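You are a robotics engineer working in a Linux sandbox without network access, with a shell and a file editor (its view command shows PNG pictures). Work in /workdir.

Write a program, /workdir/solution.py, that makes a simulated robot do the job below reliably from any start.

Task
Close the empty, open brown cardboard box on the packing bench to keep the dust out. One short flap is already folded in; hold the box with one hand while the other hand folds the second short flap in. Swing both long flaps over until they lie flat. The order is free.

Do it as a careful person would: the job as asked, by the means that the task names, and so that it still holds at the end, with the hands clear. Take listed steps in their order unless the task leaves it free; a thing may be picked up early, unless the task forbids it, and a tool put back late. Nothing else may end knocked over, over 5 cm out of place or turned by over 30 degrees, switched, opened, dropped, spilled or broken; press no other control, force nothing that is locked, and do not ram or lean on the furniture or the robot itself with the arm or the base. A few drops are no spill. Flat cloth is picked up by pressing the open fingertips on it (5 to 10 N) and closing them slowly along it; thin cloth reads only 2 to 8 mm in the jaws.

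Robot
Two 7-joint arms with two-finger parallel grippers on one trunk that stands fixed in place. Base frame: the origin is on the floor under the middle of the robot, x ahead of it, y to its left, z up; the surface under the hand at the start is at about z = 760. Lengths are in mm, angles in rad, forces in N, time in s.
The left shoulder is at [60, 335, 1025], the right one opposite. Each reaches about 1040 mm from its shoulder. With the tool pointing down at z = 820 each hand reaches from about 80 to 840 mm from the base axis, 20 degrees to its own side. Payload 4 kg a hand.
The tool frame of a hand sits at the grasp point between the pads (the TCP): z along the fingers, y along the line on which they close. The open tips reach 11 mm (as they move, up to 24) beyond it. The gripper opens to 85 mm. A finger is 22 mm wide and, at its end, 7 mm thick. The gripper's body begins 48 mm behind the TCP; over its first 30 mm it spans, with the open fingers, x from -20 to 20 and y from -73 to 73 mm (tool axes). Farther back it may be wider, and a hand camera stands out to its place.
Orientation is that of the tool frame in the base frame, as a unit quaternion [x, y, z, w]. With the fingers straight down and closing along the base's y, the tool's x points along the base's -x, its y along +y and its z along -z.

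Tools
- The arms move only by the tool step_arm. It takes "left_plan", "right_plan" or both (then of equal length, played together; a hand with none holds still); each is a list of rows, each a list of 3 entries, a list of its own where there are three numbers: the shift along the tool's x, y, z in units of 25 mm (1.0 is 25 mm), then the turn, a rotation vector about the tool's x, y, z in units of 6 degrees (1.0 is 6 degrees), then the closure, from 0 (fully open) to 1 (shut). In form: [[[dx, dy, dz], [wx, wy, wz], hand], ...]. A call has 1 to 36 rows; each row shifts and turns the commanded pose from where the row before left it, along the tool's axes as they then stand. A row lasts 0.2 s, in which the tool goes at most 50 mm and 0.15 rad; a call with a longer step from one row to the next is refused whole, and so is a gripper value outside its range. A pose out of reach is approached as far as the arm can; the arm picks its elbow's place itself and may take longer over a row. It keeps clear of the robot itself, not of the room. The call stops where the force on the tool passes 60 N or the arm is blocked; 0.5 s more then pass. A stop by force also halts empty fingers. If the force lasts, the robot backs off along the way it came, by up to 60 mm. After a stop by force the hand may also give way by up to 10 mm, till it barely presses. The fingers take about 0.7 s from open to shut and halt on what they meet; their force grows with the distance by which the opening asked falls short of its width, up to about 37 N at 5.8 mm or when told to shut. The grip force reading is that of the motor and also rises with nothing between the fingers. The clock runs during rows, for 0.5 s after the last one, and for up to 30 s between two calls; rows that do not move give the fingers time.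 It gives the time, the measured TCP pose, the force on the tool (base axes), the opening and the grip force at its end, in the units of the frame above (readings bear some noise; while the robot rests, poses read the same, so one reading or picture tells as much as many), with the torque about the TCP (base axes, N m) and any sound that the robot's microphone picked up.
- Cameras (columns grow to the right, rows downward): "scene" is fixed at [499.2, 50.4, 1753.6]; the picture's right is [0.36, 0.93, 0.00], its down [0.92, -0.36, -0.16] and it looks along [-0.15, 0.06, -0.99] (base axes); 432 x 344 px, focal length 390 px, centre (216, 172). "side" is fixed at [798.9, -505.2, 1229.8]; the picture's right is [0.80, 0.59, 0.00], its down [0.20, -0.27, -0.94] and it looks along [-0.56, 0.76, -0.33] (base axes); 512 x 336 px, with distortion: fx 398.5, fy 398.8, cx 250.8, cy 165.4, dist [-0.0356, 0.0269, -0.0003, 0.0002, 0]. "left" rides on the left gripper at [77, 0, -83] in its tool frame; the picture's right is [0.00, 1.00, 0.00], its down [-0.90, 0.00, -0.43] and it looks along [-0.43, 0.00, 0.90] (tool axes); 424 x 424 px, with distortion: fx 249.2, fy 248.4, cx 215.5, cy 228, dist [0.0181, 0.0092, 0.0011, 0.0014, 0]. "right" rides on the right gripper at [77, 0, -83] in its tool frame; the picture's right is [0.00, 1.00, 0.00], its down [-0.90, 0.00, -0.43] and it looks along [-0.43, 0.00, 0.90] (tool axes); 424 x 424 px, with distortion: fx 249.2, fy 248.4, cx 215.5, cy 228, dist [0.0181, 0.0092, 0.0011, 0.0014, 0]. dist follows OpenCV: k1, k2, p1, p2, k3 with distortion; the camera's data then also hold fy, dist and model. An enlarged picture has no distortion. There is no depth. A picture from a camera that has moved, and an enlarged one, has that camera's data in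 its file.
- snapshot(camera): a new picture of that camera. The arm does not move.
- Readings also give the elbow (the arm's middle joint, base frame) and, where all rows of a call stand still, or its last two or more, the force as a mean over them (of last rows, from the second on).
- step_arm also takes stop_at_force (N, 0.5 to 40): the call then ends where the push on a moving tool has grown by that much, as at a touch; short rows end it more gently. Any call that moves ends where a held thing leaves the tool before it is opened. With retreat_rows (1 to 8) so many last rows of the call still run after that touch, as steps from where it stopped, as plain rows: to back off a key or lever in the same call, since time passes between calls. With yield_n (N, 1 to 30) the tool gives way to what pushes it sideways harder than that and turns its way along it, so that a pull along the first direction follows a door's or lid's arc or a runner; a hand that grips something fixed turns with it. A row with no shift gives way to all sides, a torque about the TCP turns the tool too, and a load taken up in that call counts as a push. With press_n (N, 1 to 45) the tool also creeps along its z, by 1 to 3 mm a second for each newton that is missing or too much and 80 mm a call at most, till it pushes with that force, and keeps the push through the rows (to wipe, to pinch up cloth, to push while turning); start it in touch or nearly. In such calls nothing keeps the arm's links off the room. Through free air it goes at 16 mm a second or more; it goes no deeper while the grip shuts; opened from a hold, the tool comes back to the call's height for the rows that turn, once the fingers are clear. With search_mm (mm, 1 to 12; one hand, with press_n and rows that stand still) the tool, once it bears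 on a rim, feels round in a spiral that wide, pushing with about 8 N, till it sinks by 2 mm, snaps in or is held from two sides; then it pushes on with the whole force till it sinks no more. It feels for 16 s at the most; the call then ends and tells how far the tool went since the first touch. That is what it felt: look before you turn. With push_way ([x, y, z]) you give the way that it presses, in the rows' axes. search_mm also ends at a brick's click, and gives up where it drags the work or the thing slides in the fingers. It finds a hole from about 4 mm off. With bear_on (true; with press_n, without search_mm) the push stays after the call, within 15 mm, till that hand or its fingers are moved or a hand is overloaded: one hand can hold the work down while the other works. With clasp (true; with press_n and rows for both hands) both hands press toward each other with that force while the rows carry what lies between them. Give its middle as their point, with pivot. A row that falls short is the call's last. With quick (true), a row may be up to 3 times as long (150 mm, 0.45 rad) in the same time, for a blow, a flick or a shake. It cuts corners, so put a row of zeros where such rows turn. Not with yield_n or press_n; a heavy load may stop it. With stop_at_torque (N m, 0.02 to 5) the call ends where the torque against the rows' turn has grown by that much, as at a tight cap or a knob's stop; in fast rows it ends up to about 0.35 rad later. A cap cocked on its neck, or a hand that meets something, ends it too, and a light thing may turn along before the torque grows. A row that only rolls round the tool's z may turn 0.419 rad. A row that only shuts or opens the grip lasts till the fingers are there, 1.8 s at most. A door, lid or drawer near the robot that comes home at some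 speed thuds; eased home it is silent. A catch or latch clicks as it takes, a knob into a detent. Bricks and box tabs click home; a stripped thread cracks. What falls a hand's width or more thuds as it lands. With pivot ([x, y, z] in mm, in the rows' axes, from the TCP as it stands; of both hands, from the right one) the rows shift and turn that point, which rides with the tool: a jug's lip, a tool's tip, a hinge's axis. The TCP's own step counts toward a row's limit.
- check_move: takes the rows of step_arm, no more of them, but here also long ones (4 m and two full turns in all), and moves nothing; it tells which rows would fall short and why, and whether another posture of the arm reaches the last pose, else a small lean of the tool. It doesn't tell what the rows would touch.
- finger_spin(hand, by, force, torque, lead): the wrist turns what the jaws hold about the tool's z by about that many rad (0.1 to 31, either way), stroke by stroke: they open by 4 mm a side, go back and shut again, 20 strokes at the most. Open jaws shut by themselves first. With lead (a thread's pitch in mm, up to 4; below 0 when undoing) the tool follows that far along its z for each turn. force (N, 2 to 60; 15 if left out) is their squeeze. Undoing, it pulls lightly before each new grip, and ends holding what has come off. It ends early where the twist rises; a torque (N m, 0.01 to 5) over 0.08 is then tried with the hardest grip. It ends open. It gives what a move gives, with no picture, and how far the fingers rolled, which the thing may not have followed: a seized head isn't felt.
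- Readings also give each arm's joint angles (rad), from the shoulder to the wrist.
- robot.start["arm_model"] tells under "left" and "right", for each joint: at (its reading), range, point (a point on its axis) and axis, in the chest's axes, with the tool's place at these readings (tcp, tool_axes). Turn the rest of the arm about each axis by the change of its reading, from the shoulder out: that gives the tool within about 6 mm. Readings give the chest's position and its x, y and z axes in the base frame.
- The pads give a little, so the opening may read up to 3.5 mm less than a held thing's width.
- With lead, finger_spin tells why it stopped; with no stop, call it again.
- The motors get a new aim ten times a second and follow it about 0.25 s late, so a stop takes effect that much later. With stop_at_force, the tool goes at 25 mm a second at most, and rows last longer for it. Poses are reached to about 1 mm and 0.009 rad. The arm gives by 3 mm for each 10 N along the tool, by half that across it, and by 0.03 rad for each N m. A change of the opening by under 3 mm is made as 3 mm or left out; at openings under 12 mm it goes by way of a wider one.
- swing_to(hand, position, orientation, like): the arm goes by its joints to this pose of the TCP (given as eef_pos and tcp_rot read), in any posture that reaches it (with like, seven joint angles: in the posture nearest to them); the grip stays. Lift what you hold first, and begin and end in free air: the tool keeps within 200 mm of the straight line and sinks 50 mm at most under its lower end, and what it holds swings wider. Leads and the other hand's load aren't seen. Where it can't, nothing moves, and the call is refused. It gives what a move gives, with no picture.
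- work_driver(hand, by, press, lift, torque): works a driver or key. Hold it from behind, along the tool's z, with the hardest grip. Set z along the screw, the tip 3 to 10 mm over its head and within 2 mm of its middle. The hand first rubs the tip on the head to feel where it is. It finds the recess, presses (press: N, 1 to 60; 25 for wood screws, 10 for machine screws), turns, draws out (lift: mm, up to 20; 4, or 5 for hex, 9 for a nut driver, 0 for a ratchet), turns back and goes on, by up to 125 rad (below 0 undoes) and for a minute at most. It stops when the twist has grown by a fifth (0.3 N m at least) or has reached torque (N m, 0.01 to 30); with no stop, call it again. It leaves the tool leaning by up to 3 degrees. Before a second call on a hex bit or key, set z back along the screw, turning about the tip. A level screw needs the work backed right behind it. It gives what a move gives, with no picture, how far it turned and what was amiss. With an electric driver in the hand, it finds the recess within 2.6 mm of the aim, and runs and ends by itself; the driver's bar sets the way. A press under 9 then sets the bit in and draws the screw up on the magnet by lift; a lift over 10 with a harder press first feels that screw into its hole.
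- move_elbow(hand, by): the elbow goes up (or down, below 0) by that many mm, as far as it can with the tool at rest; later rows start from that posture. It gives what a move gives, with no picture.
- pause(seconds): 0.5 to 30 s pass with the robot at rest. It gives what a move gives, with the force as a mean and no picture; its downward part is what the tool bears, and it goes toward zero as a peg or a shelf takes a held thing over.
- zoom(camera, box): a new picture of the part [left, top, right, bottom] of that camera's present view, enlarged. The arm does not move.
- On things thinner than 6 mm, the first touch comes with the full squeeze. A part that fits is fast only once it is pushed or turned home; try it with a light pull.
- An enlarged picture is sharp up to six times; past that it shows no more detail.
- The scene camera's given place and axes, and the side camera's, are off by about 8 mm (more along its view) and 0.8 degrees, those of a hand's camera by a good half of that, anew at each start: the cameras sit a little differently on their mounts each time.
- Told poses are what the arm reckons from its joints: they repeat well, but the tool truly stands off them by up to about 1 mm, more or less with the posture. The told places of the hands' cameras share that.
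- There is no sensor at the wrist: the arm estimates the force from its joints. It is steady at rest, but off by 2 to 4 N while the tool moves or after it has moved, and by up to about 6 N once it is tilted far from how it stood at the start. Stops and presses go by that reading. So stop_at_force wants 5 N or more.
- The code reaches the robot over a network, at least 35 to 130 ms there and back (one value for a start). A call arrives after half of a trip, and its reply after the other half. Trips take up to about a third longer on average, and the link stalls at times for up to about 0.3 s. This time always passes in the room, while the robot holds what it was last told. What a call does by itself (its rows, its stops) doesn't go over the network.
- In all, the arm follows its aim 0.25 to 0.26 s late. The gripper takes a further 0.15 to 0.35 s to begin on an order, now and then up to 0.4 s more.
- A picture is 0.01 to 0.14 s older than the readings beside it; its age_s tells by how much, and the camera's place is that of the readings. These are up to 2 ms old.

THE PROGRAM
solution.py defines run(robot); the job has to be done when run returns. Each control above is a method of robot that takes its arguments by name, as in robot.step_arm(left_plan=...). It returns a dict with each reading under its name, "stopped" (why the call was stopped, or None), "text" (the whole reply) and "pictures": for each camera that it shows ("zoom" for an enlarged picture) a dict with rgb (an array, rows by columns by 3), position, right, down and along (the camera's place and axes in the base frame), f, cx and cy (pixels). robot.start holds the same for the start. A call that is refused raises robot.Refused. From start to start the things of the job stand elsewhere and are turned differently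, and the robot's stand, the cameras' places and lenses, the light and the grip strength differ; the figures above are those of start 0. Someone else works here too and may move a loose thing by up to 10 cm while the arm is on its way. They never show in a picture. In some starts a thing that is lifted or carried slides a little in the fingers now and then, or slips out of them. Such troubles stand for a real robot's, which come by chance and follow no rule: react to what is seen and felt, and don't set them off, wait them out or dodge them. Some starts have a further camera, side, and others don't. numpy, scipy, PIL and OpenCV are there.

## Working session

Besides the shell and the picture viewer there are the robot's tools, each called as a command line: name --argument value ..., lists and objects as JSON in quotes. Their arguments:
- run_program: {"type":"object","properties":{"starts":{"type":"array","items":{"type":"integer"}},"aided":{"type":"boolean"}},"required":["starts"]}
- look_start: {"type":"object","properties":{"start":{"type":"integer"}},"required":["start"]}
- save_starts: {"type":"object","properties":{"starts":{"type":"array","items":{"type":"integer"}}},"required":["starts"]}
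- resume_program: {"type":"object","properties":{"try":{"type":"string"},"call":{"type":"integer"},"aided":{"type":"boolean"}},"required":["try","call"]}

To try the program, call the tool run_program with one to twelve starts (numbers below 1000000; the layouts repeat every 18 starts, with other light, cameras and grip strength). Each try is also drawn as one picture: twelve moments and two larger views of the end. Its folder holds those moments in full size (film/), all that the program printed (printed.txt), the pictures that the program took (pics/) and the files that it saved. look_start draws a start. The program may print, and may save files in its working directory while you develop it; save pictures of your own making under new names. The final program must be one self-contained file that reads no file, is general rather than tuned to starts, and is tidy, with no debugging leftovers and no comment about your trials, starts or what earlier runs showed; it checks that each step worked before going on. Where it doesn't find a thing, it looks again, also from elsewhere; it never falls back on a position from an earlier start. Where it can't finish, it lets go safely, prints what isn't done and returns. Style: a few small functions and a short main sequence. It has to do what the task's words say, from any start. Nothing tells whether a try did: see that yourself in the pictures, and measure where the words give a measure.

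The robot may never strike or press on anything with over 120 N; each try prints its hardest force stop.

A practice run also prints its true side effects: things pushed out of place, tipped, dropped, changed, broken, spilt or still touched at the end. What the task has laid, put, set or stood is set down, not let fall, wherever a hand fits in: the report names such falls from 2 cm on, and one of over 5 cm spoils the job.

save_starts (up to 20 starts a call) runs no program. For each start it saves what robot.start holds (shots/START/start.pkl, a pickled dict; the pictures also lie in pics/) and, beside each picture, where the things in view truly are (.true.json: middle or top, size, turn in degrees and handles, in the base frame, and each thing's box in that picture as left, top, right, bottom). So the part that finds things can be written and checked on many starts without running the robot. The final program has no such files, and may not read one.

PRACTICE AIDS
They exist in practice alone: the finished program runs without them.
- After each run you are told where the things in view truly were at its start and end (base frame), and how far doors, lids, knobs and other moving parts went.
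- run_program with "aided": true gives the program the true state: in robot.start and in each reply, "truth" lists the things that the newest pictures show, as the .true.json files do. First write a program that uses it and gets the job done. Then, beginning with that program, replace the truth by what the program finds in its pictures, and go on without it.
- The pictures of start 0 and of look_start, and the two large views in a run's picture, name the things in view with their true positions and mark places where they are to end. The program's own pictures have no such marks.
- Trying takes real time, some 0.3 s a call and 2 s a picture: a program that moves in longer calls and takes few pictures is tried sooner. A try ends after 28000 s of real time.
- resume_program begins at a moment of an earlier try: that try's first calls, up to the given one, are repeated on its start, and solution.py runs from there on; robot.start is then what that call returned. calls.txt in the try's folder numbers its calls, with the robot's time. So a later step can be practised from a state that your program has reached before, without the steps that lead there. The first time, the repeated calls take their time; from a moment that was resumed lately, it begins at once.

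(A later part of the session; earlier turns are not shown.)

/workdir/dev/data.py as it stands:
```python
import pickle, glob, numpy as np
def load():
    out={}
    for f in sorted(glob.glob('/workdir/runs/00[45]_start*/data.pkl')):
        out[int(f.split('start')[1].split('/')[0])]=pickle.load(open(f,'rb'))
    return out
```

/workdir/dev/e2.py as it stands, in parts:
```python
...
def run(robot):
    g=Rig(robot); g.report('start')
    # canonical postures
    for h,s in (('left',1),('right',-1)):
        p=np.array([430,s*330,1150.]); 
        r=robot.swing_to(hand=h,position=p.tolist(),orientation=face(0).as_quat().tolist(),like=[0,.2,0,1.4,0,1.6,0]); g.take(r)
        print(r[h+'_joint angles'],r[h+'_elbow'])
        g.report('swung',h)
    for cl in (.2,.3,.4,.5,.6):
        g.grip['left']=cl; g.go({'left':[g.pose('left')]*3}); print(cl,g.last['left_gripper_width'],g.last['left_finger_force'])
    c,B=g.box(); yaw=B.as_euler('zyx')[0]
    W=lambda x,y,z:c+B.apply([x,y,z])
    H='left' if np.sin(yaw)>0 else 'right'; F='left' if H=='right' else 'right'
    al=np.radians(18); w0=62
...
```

View /tmp/a.png

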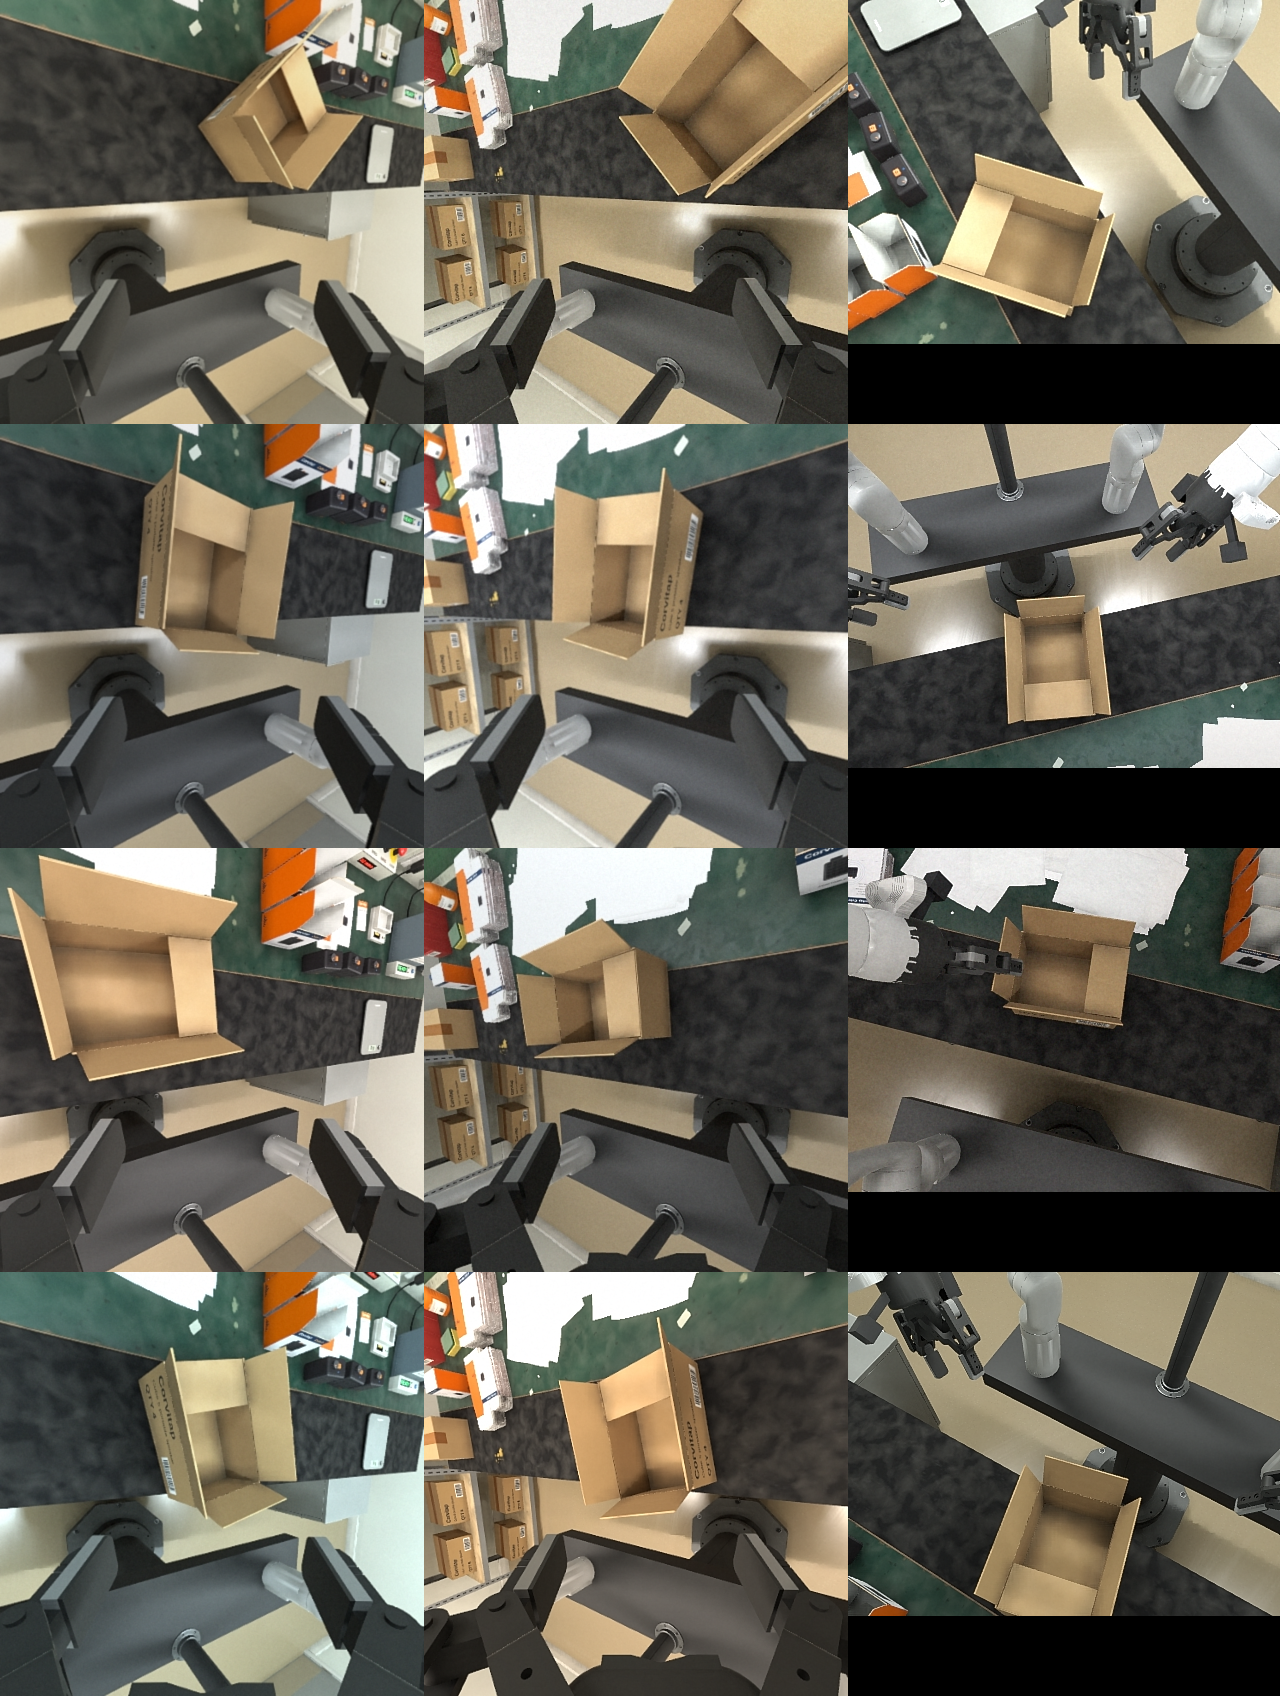

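```bash
cd /workdir/dev; cat > vis.py <<'EOF'
from dataclasses import dataclass, replace
import cv2
import numpy as np
from scipy.spatial.transform import Rotation as Rot

UP = np.array([0.0, 0.0, 1.0])
HALF_LENGTH, HALF_WIDTH, HEIGHT, CARD, FLAP_DEPTH = 125.0, 85.0, 126.5, 3.0, 82.0
RIM_Z = 886.5
OPEN = np.radians(108)
FLAPS = {"folded": ((-1, 0), 123.5, -1.5, 81.0), "short": ((1, 0), 123.5, -1.5, 81.0),
         "long A": ((0, 1), 83.5, 1.5, 123.0), "long B": ((0, -1), 83.5, 1.5, 123.0)}
def wrap(a): return (a + np.pi) % (2 * np.pi) - np.pi
def unit(v): return v / np.linalg.norm(v, axis=-1, keepdims=True)

@dataclass
class Box:
    centre: np.ndarray
    yaw: float
    angles: dict
    def way(self, x, y, z=0.0):
        c, s = np.cos(self.yaw), np.sin(self.yaw)
        return np.array([c * x - s * y, s * x + c * y, z])
    def point(self, x, y, z=0.0): return self.centre + self.way(x, y, z)
    def hinge(self, flap):
        inward, dist, rise, _ = FLAPS[flap]
        inward = self.way(*inward)
        return self.centre - inward * dist + UP * rise, inward
    def panels(self):
        """Walls and flaps as (corner, side along the hinge, side away from it)."""
        panels = []
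        for flap, (_, _, _, span) in FLAPS.items():
            hinge, inward = self.hinge(flap)
            along, angle = np.array([inward[1], -inward[0], 0]), self.angles[flap]
            panels.append((hinge - along * span, along * 2 * span, (inward * np.cos(angle) + UP * np.sin(angle)) * FLAP_DEPTH))
            panels.append((hinge - along * (span + 2), along * 2 * (span + 2), -UP * HEIGHT))
        return np.array(panels)
    def edges(self):
        """Card edges as (start, run)."""
        panels = self.panels()
        flaps, walls = panels[0::2], panels[1::2]
        return np.array([e for o, u, v in flaps for e in ((o + v, u), (o, u), (o, v), (o + u, v))]
                        + [e for o, u, v in walls for e in ((o + v, u), (o, v))])

def sample(edges, spacing=10.0):
    points, ways = [], []
    for start, run in edges:
        n = int(np.linalg.norm(run) / spacing)
        points.append(start + np.outer((np.arange(n) + 0.5) / n, run))
        ways.append(np.tile(unit(run), (n, 1)))
    return np.vstack(points), np.vstack(ways)

def unhidden(points, eye, panels):
    corner, sides = panels[:, 0], panels[:, 1:]
    normal = np.cross(sides[:, 0], sides[:, 1])
    rays = unit(eye - points)
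    with np.errstate(divide="ignore", invalid="ignore"):
        far = ((corner * normal).sum(1) - points @ normal.T) / (rays @ normal.T)
        hits = points[:, None] + far[..., None] * rays[:, None] - corner
        where = np.einsum("npk,psk->nps", hits, sides) / (sides ** 2).sum(2)
        return ~((far > 5) & (np.abs(where - 0.5) < 0.5).all(2)).any(1)

@dataclass
class View:
    eye: np.ndarray
    axes: np.ndarray
    lens: tuple
    slopes: np.ndarray
    doubt: np.ndarray
    def project(self, points):
        fx, fy, cx, cy, k1, k2 = self.lens
        q = (points - self.eye) @ self.axes
        q = q[..., :2] / np.maximum(q[..., 2:], 1.0)
        r2 = np.minimum((q ** 2).sum(-1, keepdims=True), 2.0)
        return q * (1 + k1 * r2 + k2 * r2 ** 2) * (fx, fy) + (cx, cy)
    def nudged(self, by):
        by = by * self.doubt
        return replace(self, eye=self.eye + self.axes @ by[:3], axes=self.axes @ cv2.Rodrigues(by[3:])[0])
    def normals(self, points, ways):
        t = unit(self.project(points + ways) - self.project(points) + 1e-9)
        return t[..., ::-1] * (1, -1)
    def edginess(self, pixels, normals):
        g = cv2.remap(self.slopes, pixels.astype(np.float32), None, cv2.INTER_LINEAR)
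        across = ((g[..., :2] * normals[..., :1] + g[..., 2:] * normals[..., 1:]) ** 2).sum(-1)
        return across / (across + 6 * ((g ** 2).sum(-1) - across) + FAINT ** 2)
    def sees(self, box, points):
        pixels = self.project(points)
        inside = ((pixels > 3) & (pixels < np.array(self.slopes.shape[1::-1]) - 4)).all(1)
        return inside & unhidden(points, self.eye, box.panels())
FAINT = 0.02
def make_view(picture, on_hand):
    rgb = picture["rgb"][:256] if on_hand else picture["rgb"]
    logs = np.log(cv2.GaussianBlur(rgb.astype(np.float32), (0, 0), 0.8) + 30)
    channels = np.dstack([logs.mean(2), logs[..., 0] - logs[..., 2]])
    slopes = np.dstack([cv2.Sobel(channels, -1, 1, 0), cv2.Sobel(channels, -1, 0, 1)]) / 8
    lens = (picture["f"], picture.get("fy", picture["f"]), picture["cx"], picture["cy"], *picture.get("dist", (0, 0))[:2])
    axes = np.column_stack([picture[k] for k in ("right", "down", "along")])
    doubt = np.array([4, 4, 7, 0.008, 0.008, 0.008]) * (0.55 if on_hand else 1)
    return View(np.array(picture["position"], float), axes, lens, slopes, doubt)

def profiles(view, box, reach):
    points, ways = sample(box.edges())
    seen = view.sees(box, points)
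    points, ways = points[seen], ways[seen]
    pixels, normals = view.project(points), view.normals(points, ways)
    offsets = np.arange(-reach, reach + 0.1, 0.5)
    if not len(points):
        return points, pixels, normals, offsets, np.zeros((0, len(offsets)))
    return points, pixels, normals, offsets, view.edginess(pixels[:, None] + offsets[:, None] * normals[:, None], normals[:, None])

def support(views, box):
    return np.concatenate([profiles(view, box, 1.5)[-1].max(1) for view in views])

def refine(views, box, reaches=(10, 7, 5, 3, 3)):
    def state(x):
        return replace(box, centre=box.centre + x[:3] * (100, 100, 2), yaw=box.yaw + x[3]), [v.nudged(n) for v, n in zip(views, x[4:].reshape(-1, 6))]
    x = np.zeros(4 + 6 * len(views))
    for reach in reaches:
        now, nudged = state(x)
        matches = []
        for view in nudged:
            points, pixels, normals, offsets, strength = profiles(view, now, reach)
            pull = strength ** 4 * np.exp(-(offsets / reach) ** 2) + 1e-9
            best = offsets[pull.argmax(1)]
            pull *= np.abs(offsets - best[:, None]) <= 2.5
            best = pull @ offsets / pull.sum(1)
            matches.append((Rot.from_euler("z", -now.yaw).apply(points - now.centre), pixels + best[:, None] * normals, normals, strength.max(1) ** 2))
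        def misses(x):
            now, nudged = state(x)
            turn = Rot.from_euler("z", now.yaw).as_matrix()
            return np.concatenate([((v.project(local @ turn.T + now.centre) - goal) * n).sum(1) for v, (local, goal, n, _) in zip(nudged, matches)])
        trust = np.concatenate([m[3] for m in matches]) * WEIGHT
        r = misses(x)
        J = np.column_stack([(misses(x + d) - r) / 1e-3 for d in 1e-3 * np.eye(len(x))])
        step = np.zeros_like(x)
        for _ in range(6):
            w = trust / (1 + ((r + J @ step) / (0.3 * reach)) ** 2)
            step = -np.linalg.solve(J.T * w @ J + np.eye(len(x)), J.T * w @ r + x)
        x = x + step
    return state(x)
WEIGHT = 0.25

def candidates(views, angles, count=4, cell=4.0):
    xs, ys = np.arange(80, 980, cell), np.arange(-560, 560, cell)
    margin = int(190 / cell)
    grid = np.stack(np.meshgrid(xs, ys, indexing="ij"), -1)
    level = [e for e in Box(np.array([0, 0, RIM_Z]), 0.0, angles).edges()[:16] if abs(e[1, 2]) < 1 and np.linalg.norm(e[1]) > 100]
    points, ways = sample(level, 16.0)
    heights = np.round((points[:, 2] - RIM_Z) / 10) * 10 + RIM_Z
    bins = np.arange(12) * np.pi / 12
    maps = {}
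    for z in set(heights):
        plane = np.dstack([grid, np.full(grid.shape[:2], z)])
        pixels = [(v.project(plane), v.project(plane + (1, 0, 0)), v.project(plane + (0, 1, 0))) for v in views]
        for k, a in enumerate(bins):
            total = 0
            for v, (p, px, py) in zip(views, pixels):
                n = unit((px - p) * np.cos(a) + (py - p) * np.sin(a) + 1e-9)[..., ::-1] * (1, -1)
                total = total + cv2.dilate(v.edginess(p, n).astype(np.float32), np.ones((3, 3)))
            maps[z, k] = cv2.GaussianBlur(total, (0, 0), 1.0)
    yaws = np.radians(np.arange(0, 360, 3))
    scores = np.zeros((len(yaws), len(xs) - 2 * margin, len(ys) - 2 * margin), np.float32)
    for score, yaw in zip(scores, yaws):
        turn = Rot.from_euler("z", yaw)
        for (i, j, _), way, z in zip(np.round(turn.apply(points) / cell).astype(int) + margin, turn.apply(ways), heights):
            score += maps[z, round(np.arctan2(way[1], way[0]) / bins[1]) % 12][i:i + score.shape[0], j:j + score.shape[1]]
    found = []
    for _ in range(count):
        k, i, j = np.unravel_index(scores.argmax(), scores.shape)
        found.append((Box(np.array([xs[i + margin], ys[j + margin], RIM_Z]), yaws[k], dict(angles)), scores.max() / len(points)))
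        scores[np.abs(wrap(yaws - yaws[k])) < 0.3, max(i - 6, 0):i + 7, max(j - 6, 0):j + 7] = 0
    return found

def flap_angle(views, box, flap):
    angles = np.radians(np.arange(0, 109, 3))
    scores = [(support(views, replace(box, angles={**box.angles, flap: a})) - 0.5).sum() for a in angles]
    return angles[np.argmax(scores)], scores
EOF
cat > t1.py <<'EOF'
from data import *; from vis import *; import time
D=load()
def views_of(d): return [make_view(p,c!='scene') for c,p in d['views'].items()]
def err(b,t):
    return np.round(np.r_[Rot.from_euler('z',-t.yaw).apply(b.centre-t.centre),np.degrees(wrap(b.yaw-t.yaw))],1)
if __name__=='__main__':
  for k,v in D.items():
    d=v[0]; t=Box(*d['box']); V=views_of(d)
    t0=time.time(); C=candidates(V,t.angles); t1=time.time()
    print(k,round(t1-t0,1))
    for b,s in C:
        r,N=refine(V,b); S=support(N,r)
        print('   ',round(s,2),err(b,t),err(r,t),len(S),round(S.mean(),2),round((S-.5).sum()))
    print('   ',round(time.time()-t1,1))
EOF
python t1.py
```

```text
16 0.6
    2.34 [ 6.3 -1.6  0.   0.2] [-1.2  0.4  2.1  0.3] 798 0.87 297
    1.97 [  12.    -1.3    0.  -179.8] [ 3.000e-01 -1.000e-01  2.400e+00 -1.799e+02] 814 0.73 190
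    1.93 [ -75.7   -3.4    0.  -179.8] [ -78.9   -0.3    1.5 -180. ] 871 0.52 19
    1.85 [-67.4  -0.1   0.    0.2] [-66.3  -0.7   0.5  -0.3] 863 0.52 14
    0.3
17 0.6
    2.06 [-1.7 -2.3  0.  -0.7] [1.  1.3 2.  0.6] 875 0.86 313
    1.87 [   2.3   -1.7    0.  -177.7] [  -0.     1.1    2.4 -179.3] 864 0.72 186
    1.71 [-1.8 26.   0.  -0.7] [1.1 4.2 2.  0.5] 871 0.77 237
    1.67 [34.5 -1.   0.   2.3] [33.7  0.5  2.3  0.4] 869 0.55 40
    0.2
19 0.6
    2.28 [ 0.7 -1.1  0.   0.9] [ 0.3  0.6 -0.7 -0. ] 889 0.85 308
    1.92 [   0.7   -1.1    0.  -179.1] [  1.    0.6  -0.4 180. ] 925 0.69 174
    1.83 [-39.1 -41.7   0.  -89.1] [-40.8 -38.   -1.  -89.4] 853 0.56 51
    1.82 [-40.3  34.7   0.   90.9] [-42.7  39.6  -3.2  89.9] 827 0.56 50
    0.2
20 0.6
    2.37 [ 7.2  4.7  0.  -0.6] [ 7.9  1.4 -0.9  0.3] 851 0.87 314
    1.99 [  7.2   4.7   0.  179.4] [   7.6    1.4   -0.6 -179.7] 804 0.72 177
    1.79 [-33.5  42.5   0.   89.4] [-31.1  37.7  -0.3  89.8] 927 0.52 17
    1.77 [-30.6 -36.    0.  -90.6] [-31.2 -35.7  -1.2 -89.6] 934 0.5 -2
    0.2
21 0.6
    2.23 [ 7.5 -1.3  0.   0.2] [ 6.1  1.1 -0.8  0.1] 903 0.87 335
    1.92 [   7.5   -1.3    0.  -179.8] [   6.9    1.2   -0.6 -179.8] 854 0.7 169
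    1.73 [ -75.6   -4.8    0.  -179.8] [ -79.     0.9    0.  -179.5] 819 0.53 24
    1.71 [-33.1  39.1   0.   90.2] [-34.7  40.   -0.8  89.5] 839 0.52 16
    0.2
22 0.7
    2.32 [-0.4 -5.4  0.  -1.8] [-1.5 -5.1 -1.9 -0.2] 904 0.84 303
    2.09 [  5.   -3.5   0.  178.2] [  0.4  -5.5  -1.8 179.6] 845 0.7 170
    1.95 [-79.1  -2.8   0.  178.2] [-75.9  -2.7  -0.4 179.1] 917 0.53 30
    1.86 [-82.7  -1.1   0.   -1.8] [-73.6  -2.9   0.2  -0.8] 929 0.52 17
    0.3
23 0.7
    2.54 [2.1 6.2 0.  1.1] [ 1.9  5.4  0.9 -0.6] 820 0.86 295
    2.19 [   2.1    6.2    0.  -178.9] [  1.3   5.8   0.8 179.4] 889 0.69 171
    1.94 [-42.6  49.3   0.   91.1] [-37.9  46.5   1.3  90. ] 832 0.51 9
    1.83 [ -82.3    6.7    0.  -178.9] [-80.6   7.4   0.8 179.1] 774 0.55 37
    0.3
24 0.7
    2.39 [-0.9  1.8  0.   0.9] [-1.4  2.5 -0.2  0.5] 803 0.85 281
    1.98 [  -0.9    1.8    0.  -179.1] [  -0.5    3.2   -0.4 -179.4] 747 0.72 167
    1.93 [-8.140e+01 -1.000e-01  0.000e+00 -1.791e+02] [-80.4   3.7  -1.  180. ] 835 0.53 24
    1.87 [-39.4  40.2   0.   90.9] [-41.5  43.   -1.2  90.3] 832 0.54 36
    0.2
25 0.7
    2.4 [-1.3 -7.   0.   0.8] [-0.4 -3.9 -0.3 -0.2] 861 0.82 279
    2.05 [  -1.3   -7.     0.  -179.2] [  1.   -3.9  -0.2 179.6] 955 0.69 177
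    1.91 [162.8  -9.3   0.  177.8] [165.1  -9.4  -0.2 178.1] 936 0.47 -26
    1.91 [  74.8   -5.9    0.  -179.2] [ 75.5  -4.3   0.2 179.8] 973 0.45 -50
    0.3
26 0.7
    2.3 [ 1.8 -4.8  0.   2. ] [-1.5 -2.1  0.1 -0.1] 961 0.87 352
    2.11 [   1.8   -4.8    0.  -178. ] [  0.4  -1.7   0.4 179.8] 885 0.76 227
    1.81 [-82.6  -5.6   0.  179. ] [-80.9  -1.7  -0.4 179.6] 932 0.53 28
    1.76 [-39.3 -44.6   0.  -91. ] [-40.9 -39.9  -0.9 -90.4] 905 0.54 33
    0.3
27 0.7
    2.26 [  2.7 -12.2   0.   -0.9] [ 2.4 -8.8 -0.2 -0.2] 799 0.86 284
    1.98 [   2.7  -12.2    0.  -177.9] [  1.9  -9.2   0.2 179.7] 875 0.69 169
    1.77 [-42.5 -51.7   0.  -90.9] [-39.1 -49.3  -1.3 -90.4] 811 0.52 16
    1.7 [ -82.7  -17.7    0.  -177.9] [-79.2  -9.1  -0.6 179.9] 762 0.53 20
    0.2
29 0.6
    2.32 [ 1.4 -4.9  0.  -1.3] [ 2.3 -5.2  2.4  0.1] 853 0.82 272
    2.03 [   1.4   -4.9    0.  -178.3] [   1.7   -5.6    2.2 -179.8] 879 0.67 146
    1.77 [  81.8   -6.3    0.  -178.3] [  81.2   -6.     1.4 -178.5] 942 0.45 -45
    1.76 [-43.5 -44.7   0.  -91.3] [-42.8 -46.7   0.7 -90.4] 780 0.53 27
    0.2
31 0.6
    2.09 [-0.4 -3.8  0.   0.3] [-2.  -3.1  1.4  0.5] 663 0.86 241
    1.96 [  -4.4   -3.4    0.  -179.7] [  -2.1   -3.1    1.6 -179.4] 756 0.68 135
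    1.75 [  31.9   -3.     0.  -179.7] [  22.9   -3.4    1.4 -179.8] 806 0.53 28
    1.72 [   2.1 -261.3    0.   -92.7] [  -1.1 -261.2    1.6  -94.3] 904 0.4 -89
    0.2
33 0.6
    2.35 [-1.6 -4.2  0.   1. ] [-0.3  2.7 -0.7  0.2] 854 0.84 292
    1.97 [  -1.6   -4.2    0.  -179. ] [   0.2    2.8   -0.2 -179.7] 921 0.71 195
    1.79 [-42.7  34.    0.   91. ] [-41.6  25.4  -2.5  89.2] 807 0.48 -16
    1.72 [-45.4 -45.1   0.  -92. ] [-41.6 -40.7  -1.7 -90.4] 758 0.54 33
    0.2
```

```bash
cd /workdir/dev; python - <<'EOF'
import re
s=open('vis.py').read()
s=s.replace("class View:\n","class View:\n    camera: int\n")
s=s.replace("def make_view(picture, on_hand):\n","CAMERAS=('left','right','scene')\ndef make_view(picture, camera):\n    on_hand = camera != 'scene'\n")
s=s.replace('return View(np.array(picture["position"]','return View(CAMERAS.index(camera), np.array(picture["position"]')
s=s.replace("[v.nudged(n) for v, n in zip(views, x[4:].reshape(-1, 6))]","[v.nudged(x[4:].reshape(-1, 6)[v.camera]) for v in views]")
s=s.replace("x = np.zeros(4 + 6 * len(views))","x = np.zeros(4 + 6 * len(CAMERAS))")
s=s.replace("    return state(x)\nWEIGHT","    global LAST; LAST=x\n    return state(x)\nWEIGHT")
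open('vis.py','w').write(s)
s=open('t1.py').read()
s=s.replace("make_view(p,c!='scene')","make_view(p,c)")
open('t1.py','w').write(s)
EOF
cat > t2.py <<'EOF'
from t1 import *; import vis
np.set_printoptions(suppress=True,linewidth=200)
E=[]
for k,v in D.items():
    t=Box(*v[0]['box']); V0=views_of(v[0]); V1=views_of(v[1])
    b,_=refine(V0,candidates(V0,t.angles,1)[0][0])
    r1,N1=refine(V1,b); r2,N2=refine(V0+V1,b); 
    E.append(np.r_[err(b,t),err(r1,t),err(r2,t)])
    print(k,err(b,t),err(r1,t),err(r2,t),[(len(s),round(float(s.mean()),2)) for s in [support([n],r2) for n in N2[3:]]])
    print('        ',np.round(vis.LAST[4:],1))
print(np.round(np.sqrt((np.array(E)**2).mean(0)),1))
EOF
python t2.py
```

```text
16 [-1.2  0.4  2.1  0.3] [ 1.4 -1.4  2.8  0.1] [ 0.4 -1.7  3.1  0.1] [(128, 0.77), (181, 0.86), (259, 0.82)]
         [ 0.2 -0.2  1.  -1.2 -1.1 -0.1 -0.2 -0.6 -0.5 -0.6 -0.4 -0.3  0.5 -0.2  1.6 -0.4  1.1  0.7]
17 [1.  1.3 2.  0.6] [-1.6 -0.5  3.8  0.5] [-0.9  2.2  3.4  0.6] [(123, 0.74), (131, 0.83), (289, 0.78)]
         [ 0.3  1.   0.8 -0.7 -1.   0.7  0.5 -0.2  0.8  0.2  0.7 -0.9  1.   0.7  0.7 -1.   1.4 -0.2]
19 [ 0.3  0.6 -0.7 -0. ] [-0.  -0.8 -0.9  0.2] [-0.5 -0.2  0.5  0.2] [(114, 0.74), (217, 0.85), (307, 0.78)]
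         [-0.1  0.8  0.4 -1.4  0.3 -0.5 -0.5 -0.7 -1.1  0.4 -1.2 -0.7  0.1  0.2  0.1  1.1  0.4  0.1]
20 [ 7.9  1.4 -0.9  0.3] [ 4.3 -1.8 -0.1  0.1] [ 1.3 -0.  -1.3  0.2] [(188, 0.86), (119, 0.84), (273, 0.75)]
         [-0.2  1.4  2.  -0.4  1.2  0.7 -1.5  1.1 -1.4 -2.3  0.5 -0.1 -0.5 -0.   2.   1.  -0.7  0.2]
21 [ 6.1  1.1 -0.8  0.1] [ 4.1 -0.4 -0.8  0.1] [ 1.9  2.3 -1.3  0. ] [(188, 0.86), (120, 0.88), (334, 0.68)]
         [-0.2  1.6  0.5  0.   0.2  0.5  0.7 -0.1 -0.2 -0.7 -0.2  1.3  0.7 -1.2 -0.6  2.3  0.8 -0.7]
22 [-1.5 -5.1 -1.9 -0.2] [-1.3 -0.1 -2.2  0.2] [-2.6 -0.3 -1.8  0.1] [(211, 0.84), (129, 0.77), (275, 0.82)]
         [ 1.3 -0.   1.  -1.2  1.5 -0.4 -0.5  0.5 -1.  -0.6 -1.1  0.3 -0.3  0.   0.4  0.1 -0.5 -1.3]
23 [ 1.9  5.4  0.9 -0.6] [-1.9 -0.3  0.2 -0. ] [-0.3  1.5  0.4 -0.3] [(118, 0.81), (220, 0.85), (269, 0.74)]
         [ 0.2  1.8  0.8 -1.5 -0.6  0.5  1.2  0.1 -1.1 -0.6  0.4 -0.1  0.1 -0.5  0.7  1.1  0.5  0.1]
24 [-1.4  2.5 -0.2  0.5] [-0.4 -1.1 -0.   0.5] [-2.3 -1.4  1.4  0.4] [(119, 0.87), (210, 0.87), (272, 0.79)]
         [-1.   0.7 -0.9 -0.8 -0.  -0.2 -0.5 -0.3  0.3 -0.8 -1.2  0.8  0.5  0.  -0.5  0.1 -0.4  0.1]
25 [-0.4 -3.9 -0.3 -0.2] [ 0.  -5.9 -0.3 -0.2] [ 0.7 -4.8  1.7  0. ] [(116, 0.83), (216, 0.82), (274, 0.71)]
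         [-0.5 -1.  -0.1 -0.2  0.3 -1.7 -0.   0.6 -1.  -0.2 -0.1  0.3  0.3 -1.  -1.   0.8 -1.  -0.5]
26 [-1.5 -2.1  0.1 -0.1] [ 0.2 -2.8  0.  -0.2] [-0.5 -2.9  0.9 -0.2] [(110, 0.79), (217, 0.87), (309, 0.72)]
         [-0.7  1.2  2.1 -1.5 -0.3  0.2 -0.7 -1.4 -0.8  1.  -1.4  0.2 -0.5  0.8 -2.9 -0.2  0.4 -0.3]
27 [ 2.4 -8.8 -0.2 -0.2] [-0.2 -4.7  0.5 -0. ] [-0.1 -2.8 -0.2  0.1] [(203, 0.84), (118, 0.83), (245, 0.84)]
         [-1.6  0.3  2.  -1.9  0.1 -0.7 -0.9  1.2 -1.5 -1.2 -1.2 -0.9  0.2  1.1  0.4 -1.2  0.4 -1.9]
29 [ 2.3 -5.2  2.4  0.1] [ 1.3 -3.6  3.   0.4] [ 2.4 -3.4  5.2  0.1] [(211, 0.83), (112, 0.67), (265, 0.87)]
         [ 0.1 -0.1 -1.8 -2.1 -0.6  0.5  0.3  0.3  1.  -0.3 -0.4 -0.  -0.6 -0.   0.4  0.7  0.6 -1. ]
31 [-2.  -3.1  1.4  0.5] [ 1.5 -0.3  3.8  0.8] [-0.1 -0.8  2.8  0.6] [(208, 0.85), (112, 0.74), (317, 0.55)]
         [ 0.  -0.8 -0.  -0.6 -0.3 -0.4 -1.4 -0.6  1.4  0.  -0.4 -0.2 -0.1 -0.4  1.   0.2 -1.   0.8]
33 [-0.3  2.7 -0.7  0.2] [-3.2  1.8 -1.   0.1] [-2.3  3.1 -0.1  0.2] [(153, 0.85), (128, 0.9), (307, 0.76)]
         [-0.3 -0.1  1.3 -0.2 -0.8 -0.4 -0.1  1.3 -2.  -0.2  0.2  0.5  0.6  0.2 -0.8 -0.1  1.6 -0.7]
[3.  3.9 1.3 0.3 2.1 2.5 2.  0.3 1.5 2.4 2.2 0.3]
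```

```bash
cd /workdir/dev; cat > t3.py <<'EOF'
from t1 import *; import vis
np.set_printoptions(suppress=True,linewidth=200)
def overlay(pic,view,box,s=3):
    im=cv2.resize(pic['rgb'],None,fx=s,fy=s,interpolation=cv2.INTER_CUBIC)
    pts,pix,n,off,st=profiles(view,box,1.5)
    for p,v in zip(pix,st.max(1)):
        cv2.circle(im,tuple(np.round((p+.5)*s-.5).astype(int)),2,(0,255,0) if v>.5 else (255,0,0),-1)
    return im
if __name__=='__main__':
  ims=[]
  for k,i,c in [(19,0,0),(20,1,0),(20,8,1),(20,6,0)]:
    d=D[k][i]; t=Box(*d['box']); V=views_of(d); r,N=refine(V,t)
    ims.append(overlay(list(d['views'].values())[c],N[c],r,2)[:560])
  cv2.imwrite('/tmp/a.png',np.vstack([np.hstack(ims[:2]),np.hstack(ims[2:])])[...,::-1])
EOF
python t3.py
cat > t4.py <<'EOF'
from t1 import *; import vis
np.set_printoptions(suppress=True,linewidth=200)
for k,v in D.items():
  for d in v:
    if d['tag'] in('held','short') or d['tag'].startswith('hover'): continue
    t=Box(*d['box']); V=views_of(d); r,N=refine(V,t); S=support(N,r)
    out=[]
    for f in FLAPS:
        a,sc=flap_angle(N,r,f); sc=np.array(sc); far=np.abs(np.arange(0,109,3)-np.degrees(a))>14
        out.append(f"{np.degrees(t.angles[f]):4.0f}/{np.degrees(a):4.0f} ({sc.max()-sc[far].max():3.0f})")
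    print(k,d['tag'].ljust(14),str(err(r,t)).ljust(26),len(S),round(float(S.mean()),2),*out)
EOF
time python t4.py
```

```text
16 survey         [-1.3  0.4  2.1  0.3]      798 0.87   -0/   0 ( 46)  108/ 108 ( 38)  108/ 108 ( 68)  108/ 108 ( 44)
16 before long A  [ 0.9 -1.1  2.5  0.3]      863 0.89   -0/   0 ( 35)   -0/   3 ( 43)  108/ 108 ( 53)  108/ 108 ( 52)
16 before long B  [ 0.8 -0.2  3.2  0.6]      855 0.85   -0/   0 ( 26)   -0/   0 ( 27)   -0/   3 ( 60)  108/ 108 ( 23)
16 end            [-0.1 -1.4  3.9  0.5]      901 0.84   -0/   0 (  9)   -0/   3 ( 16)   -0/   3 ( 68)   -0/   3 ( 41)
17 survey         [1.  1.3 2.  0.6]          875 0.86   -0/   0 ( 36)  108/ 108 ( 34)  108/ 108 ( 64)  108/ 108 ( 59)
17 before long A  [-1.1  1.3  2.5  0.3]      772 0.87   -0/   0 ( 25)   -0/   0 ( 15)  108/ 108 ( 58)  108/ 108 ( 53)
17 before long B  [-1.8  2.5  3.6  0.2]      777 0.83   -0/   3 ( 21)   -0/   3 ( 16)   -0/   3 ( 43)  108/ 108 ( 25)
17 end            [-1.5  1.2  4.4  0.3]      775 0.8   -0/  72 (  1)   -0/  81 (  1)   -0/   0 ( 54)   -0/   3 ( 62)
19 survey         [ 0.3  0.6 -0.6 -0. ]      887 0.85   -0/   0 ( 34)  108/ 108 ( 41)  108/ 108 ( 44)  108/ 108 ( 57)
19 before long A  [-0.4  0.9 -0.4  0.1]      886 0.88   -0/   0 ( 41)   -0/   0 ( 39)  108/ 108 ( 73)  108/ 108 ( 65)
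19 before long B  [-0.3 -1.4  0.6  0.1]      852 0.81   -0/   0 ( 21)   -0/   0 ( 25)   -0/   6 ( 30)  108/ 108 ( 25)
19 end            [-1.3 -0.7  1.5  0.1]      804 0.8   -0/   0 ( 11)   -0/   0 ( 15)   -0/   6 ( 25)   -0/   3 ( 46)
20 survey         [ 7.9  1.3 -0.9  0.3]      845 0.87   -0/   0 ( 26)  108/ 108 ( 38)  108/ 108 ( 54)  108/ 108 ( 63)
20 before long A  [ 6.7  1.  -0.4  0.3]      765 0.88   -0/   3 ( 30)   -0/   0 ( 32)  108/ 108 ( 54)  108/ 108 ( 55)
20 before long B  [6.6 2.8 0.5 0.1]          772 0.84   -0/   3 ( 24)   -0/   0 ( 23)   -0/   0 ( 48)  108/ 108 ( 22)
20 end            [ 6.6  1.1  1.3 -0. ]      764 0.82   -0/   0 (  7)   -0/   0 (  2)   -0/   0 ( 57)   -0/   3 ( 64)
21 survey         [ 6.   1.1 -0.8  0.1]      903 0.87   -0/   0 ( 34)  108/ 108 ( 53)  108/ 108 ( 81)  108/ 108 ( 61)
21 before long A  [ 4.  -0.3 -0.1  0.2]      888 0.9   -0/   0 ( 32)   -0/   3 ( 43)  108/ 108 ( 58)  108/ 108 ( 55)
21 before long B  [ 3.7 -0.6  0.6  0.1]      861 0.84   -0/   0 ( 17)   -0/   0 ( 21)   -0/   3 ( 36)  108/ 108 ( 23)
21 end            [ 3.4 -0.5  1.5  0.2]      839 0.81   -0/  90 (  3)   -0/   0 ( 12)   -0/   3 ( 44)   -0/   3 ( 60)
22 survey         [-1.5 -5.1 -1.9 -0.2]      904 0.84   -0/   0 ( 26)  108/ 108 ( 50)  108/ 108 ( 50)  108/ 108 ( 55)
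22 before long A  [-0.  -4.4 -1.5 -0.4]      848 0.87   -0/   0 ( 39)   -0/   0 ( 26)  108/ 108 ( 41)  108/ 108 ( 59)
22 before long B  [ 0.1 -6.3 -0.1 -0.4]      893 0.82   -0/   0 ( 16)   -0/   3 ( 23)   -0/   6 ( 39)  108/ 108 ( 24)
22 end            [ 0.1 -5.4  0.7 -0.3]      865 0.8   -0/   0 (  6)   -0/   0 (  9)   -0/   6 ( 41)   -0/   6 ( 53)
23 survey         [ 1.9  5.4  0.9 -0.6]      821 0.86   -0/   0 ( 38)  108/ 108 ( 27)  108/ 105 ( 56)  108/ 108 ( 66)
23 before long A  [ 3.5  3.1  2.1 -0.2]      897 0.87   -0/   3 ( 44)   63/  60 ( 52)  108/ 108 ( 61)  108/ 108 ( 53)
23 before long B  [3.4 4.4 2.3 0.1]          868 0.86   -0/   0 ( 47)   63/  60 ( 36)   88/  90 ( 78)  108/ 108 ( 55)
23 end            [ 2.   4.9  2.7 -0.3]      861 0.81   -0/   3 ( 27)   63/  60 ( 28)   88/  90 ( 56)   88/  87 ( 58)
24 survey         [-1.4  2.5 -0.2  0.5]      803 0.85   -0/   0 ( 25)  108/ 108 ( 44)  108/ 105 ( 35)  108/ 108 ( 72)
24 before long A  [-0.3  3.4 -0.4  0.7]      853 0.88   -0/   0 ( 38)   -0/   3 ( 42)  108/ 105 ( 60)  108/ 108 ( 63)
24 before long B  [-0.3  1.4  0.9  0.5]      882 0.82   -0/   0 ( 25)   -0/   0 ( 22)   -0/   6 ( 39)  108/ 108 ( 18)
24 end            [-0.5  1.4  1.8  0.6]      862 0.8   -0/   0 (  8)   -0/   0 ( 15)   -0/   3 ( 40)   -0/   3 ( 55)
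25 survey         [-0.4 -3.7 -0.3 -0.3]      867 0.82   -0/   3 ( 31)  108/ 108 ( 32)  108/ 105 ( 35)  108/ 108 ( 55)
25 before long A  [-1.  -4.4  0.2 -0.4]      897 0.88   -0/   0 ( 44)   -0/   0 ( 37)  108/ 108 ( 35)  108/ 108 ( 54)
25 before long B  [-1.6 -7.4  1.9 -0.4]      841 0.82   -0/   0 ( 25)   -0/   0 ( 24)   -0/   9 ( 29)  108/ 108 ( 22)
25 end            [-2.6 -6.6  2.5 -0.5]      794 0.81   -0/   0 ( 13)   -0/   3 (  8)   -0/   9 ( 35)   -0/   6 ( 64)
26 survey         [-1.3 -2.   0.2 -0.1]      961 0.87   -0/   0 ( 27)  108/ 108 ( 53)  108/ 108 ( 45)  108/ 108 ( 52)
26 before long A  [-1.1 -2.5  0.7 -0. ]      877 0.88   -0/   3 ( 41)   -0/   3 ( 49)  108/ 105 ( 47)  108/ 108 ( 73)
26 before long B  [-1.2 -3.1  1.3 -0. ]      905 0.83   -0/   3 ( 28)   -0/   0 ( 26)   -0/   3 ( 38)  108/ 108 ( 34)
26 end            [-1.1 -2.8  2.6 -0.1]      888 0.8   -0/   0 ( 12)   -0/   0 ( 14)   -0/   3 ( 45)   -0/   3 ( 53)
27 survey         [ 2.5 -8.7 -0.2 -0.2]      804 0.86   -0/   0 ( 36)  108/ 108 ( 21)  108/ 108 ( 68)  108/ 108 ( 49)
27 before long A  [ 3.  -5.5  1.  -0.1]      888 0.89   -0/   3 ( 46)   -0/   3 ( 32)  108/ 108 ( 59)  108/ 108 ( 61)
27 before long B  [ 2.8 -6.5  1.6 -0.2]      868 0.84   -0/   3 ( 30)   -0/   0 ( 18)   -0/   3 ( 55)  108/ 108 ( 18)
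27 end            [ 2.1 -6.2  2.5 -0.2]      887 0.82   -0/   0 ( 16)   -0/   0 ( 20)   -0/   3 ( 62)   -0/   3 ( 45)
29 survey         [ 2.2 -4.9  2.5  0.1]      853 0.82   -0/   0 ( 45)  108/ 108 (  9)  108/ 108 ( 59)  108/ 108 ( 30)
29 before long A  [ 0.3 -4.6  2.6  0.1]      852 0.88   -0/   0 ( 42)   -0/   0 ( 35)  108/ 108 ( 53)  108/ 108 ( 50)
29 before long B  [ 0.1 -5.3  3.5 -0. ]      805 0.83   -0/   0 ( 26)   -0/   0 ( 19)   -0/   6 ( 49)  108/ 108 ( 16)
29 end            [ 0.2 -3.8  5.2 -0.2]      793 0.8   -0/   3 ( 17)   -0/   3 ( 11)   -0/   6 ( 64)   -0/   6 ( 24)
31 survey         [-2.  -3.1  1.4  0.5]      663 0.86   -0/   0 ( 32)  108/ 105 ( 19)  108/ 108 ( 63)  108/ 108 ( 61)
31 before long A  [-2.1 -1.5  1.9  0.2]      832 0.88   -0/   0 ( 44)   -0/   0 ( 18)  108/ 108 ( 56)  108/ 108 ( 67)
31 before long B  [-2.9 -1.2  2.8  0.2]      833 0.83   -0/   0 ( 25)   -0/   0 ( 16)   -0/   3 ( 47)  108/ 108 ( 39)
31 end            [-3.3 -2.6  3.4  0.2]      813 0.81   -0/  72 (  4)   -0/ 105 (  6)   -0/   3 ( 59)   -0/   3 ( 49)
33 survey         [-0.3  2.7 -0.7  0.2]      854 0.84   -0/   3 ( 39)  108/ 108 ( 42)  108/ 108 ( 35)  108/ 108 ( 63)
33 before long A  [-0.6 -0.1 -0.1  0.3]      875 0.88   -0/   3 ( 28)   -0/   0 ( 45)  108/ 105 ( 50)  108/ 108 ( 67)
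33 before long B  [-0.8 -1.   1.2  0.3]      868 0.83   -0/   3 ( 23)   -0/   0 ( 24)   -0/   6 ( 48)  108/ 108 ( 26)
33 end            [-0.1  0.   2.3  0. ]      830 0.8   -0/   0 ( 15)   -0/   0 ( 15)   -0/   6 ( 62)   -0/   3 ( 51)
real	0m39.884s
user	0m39.783s
sys	0m0.169s
```

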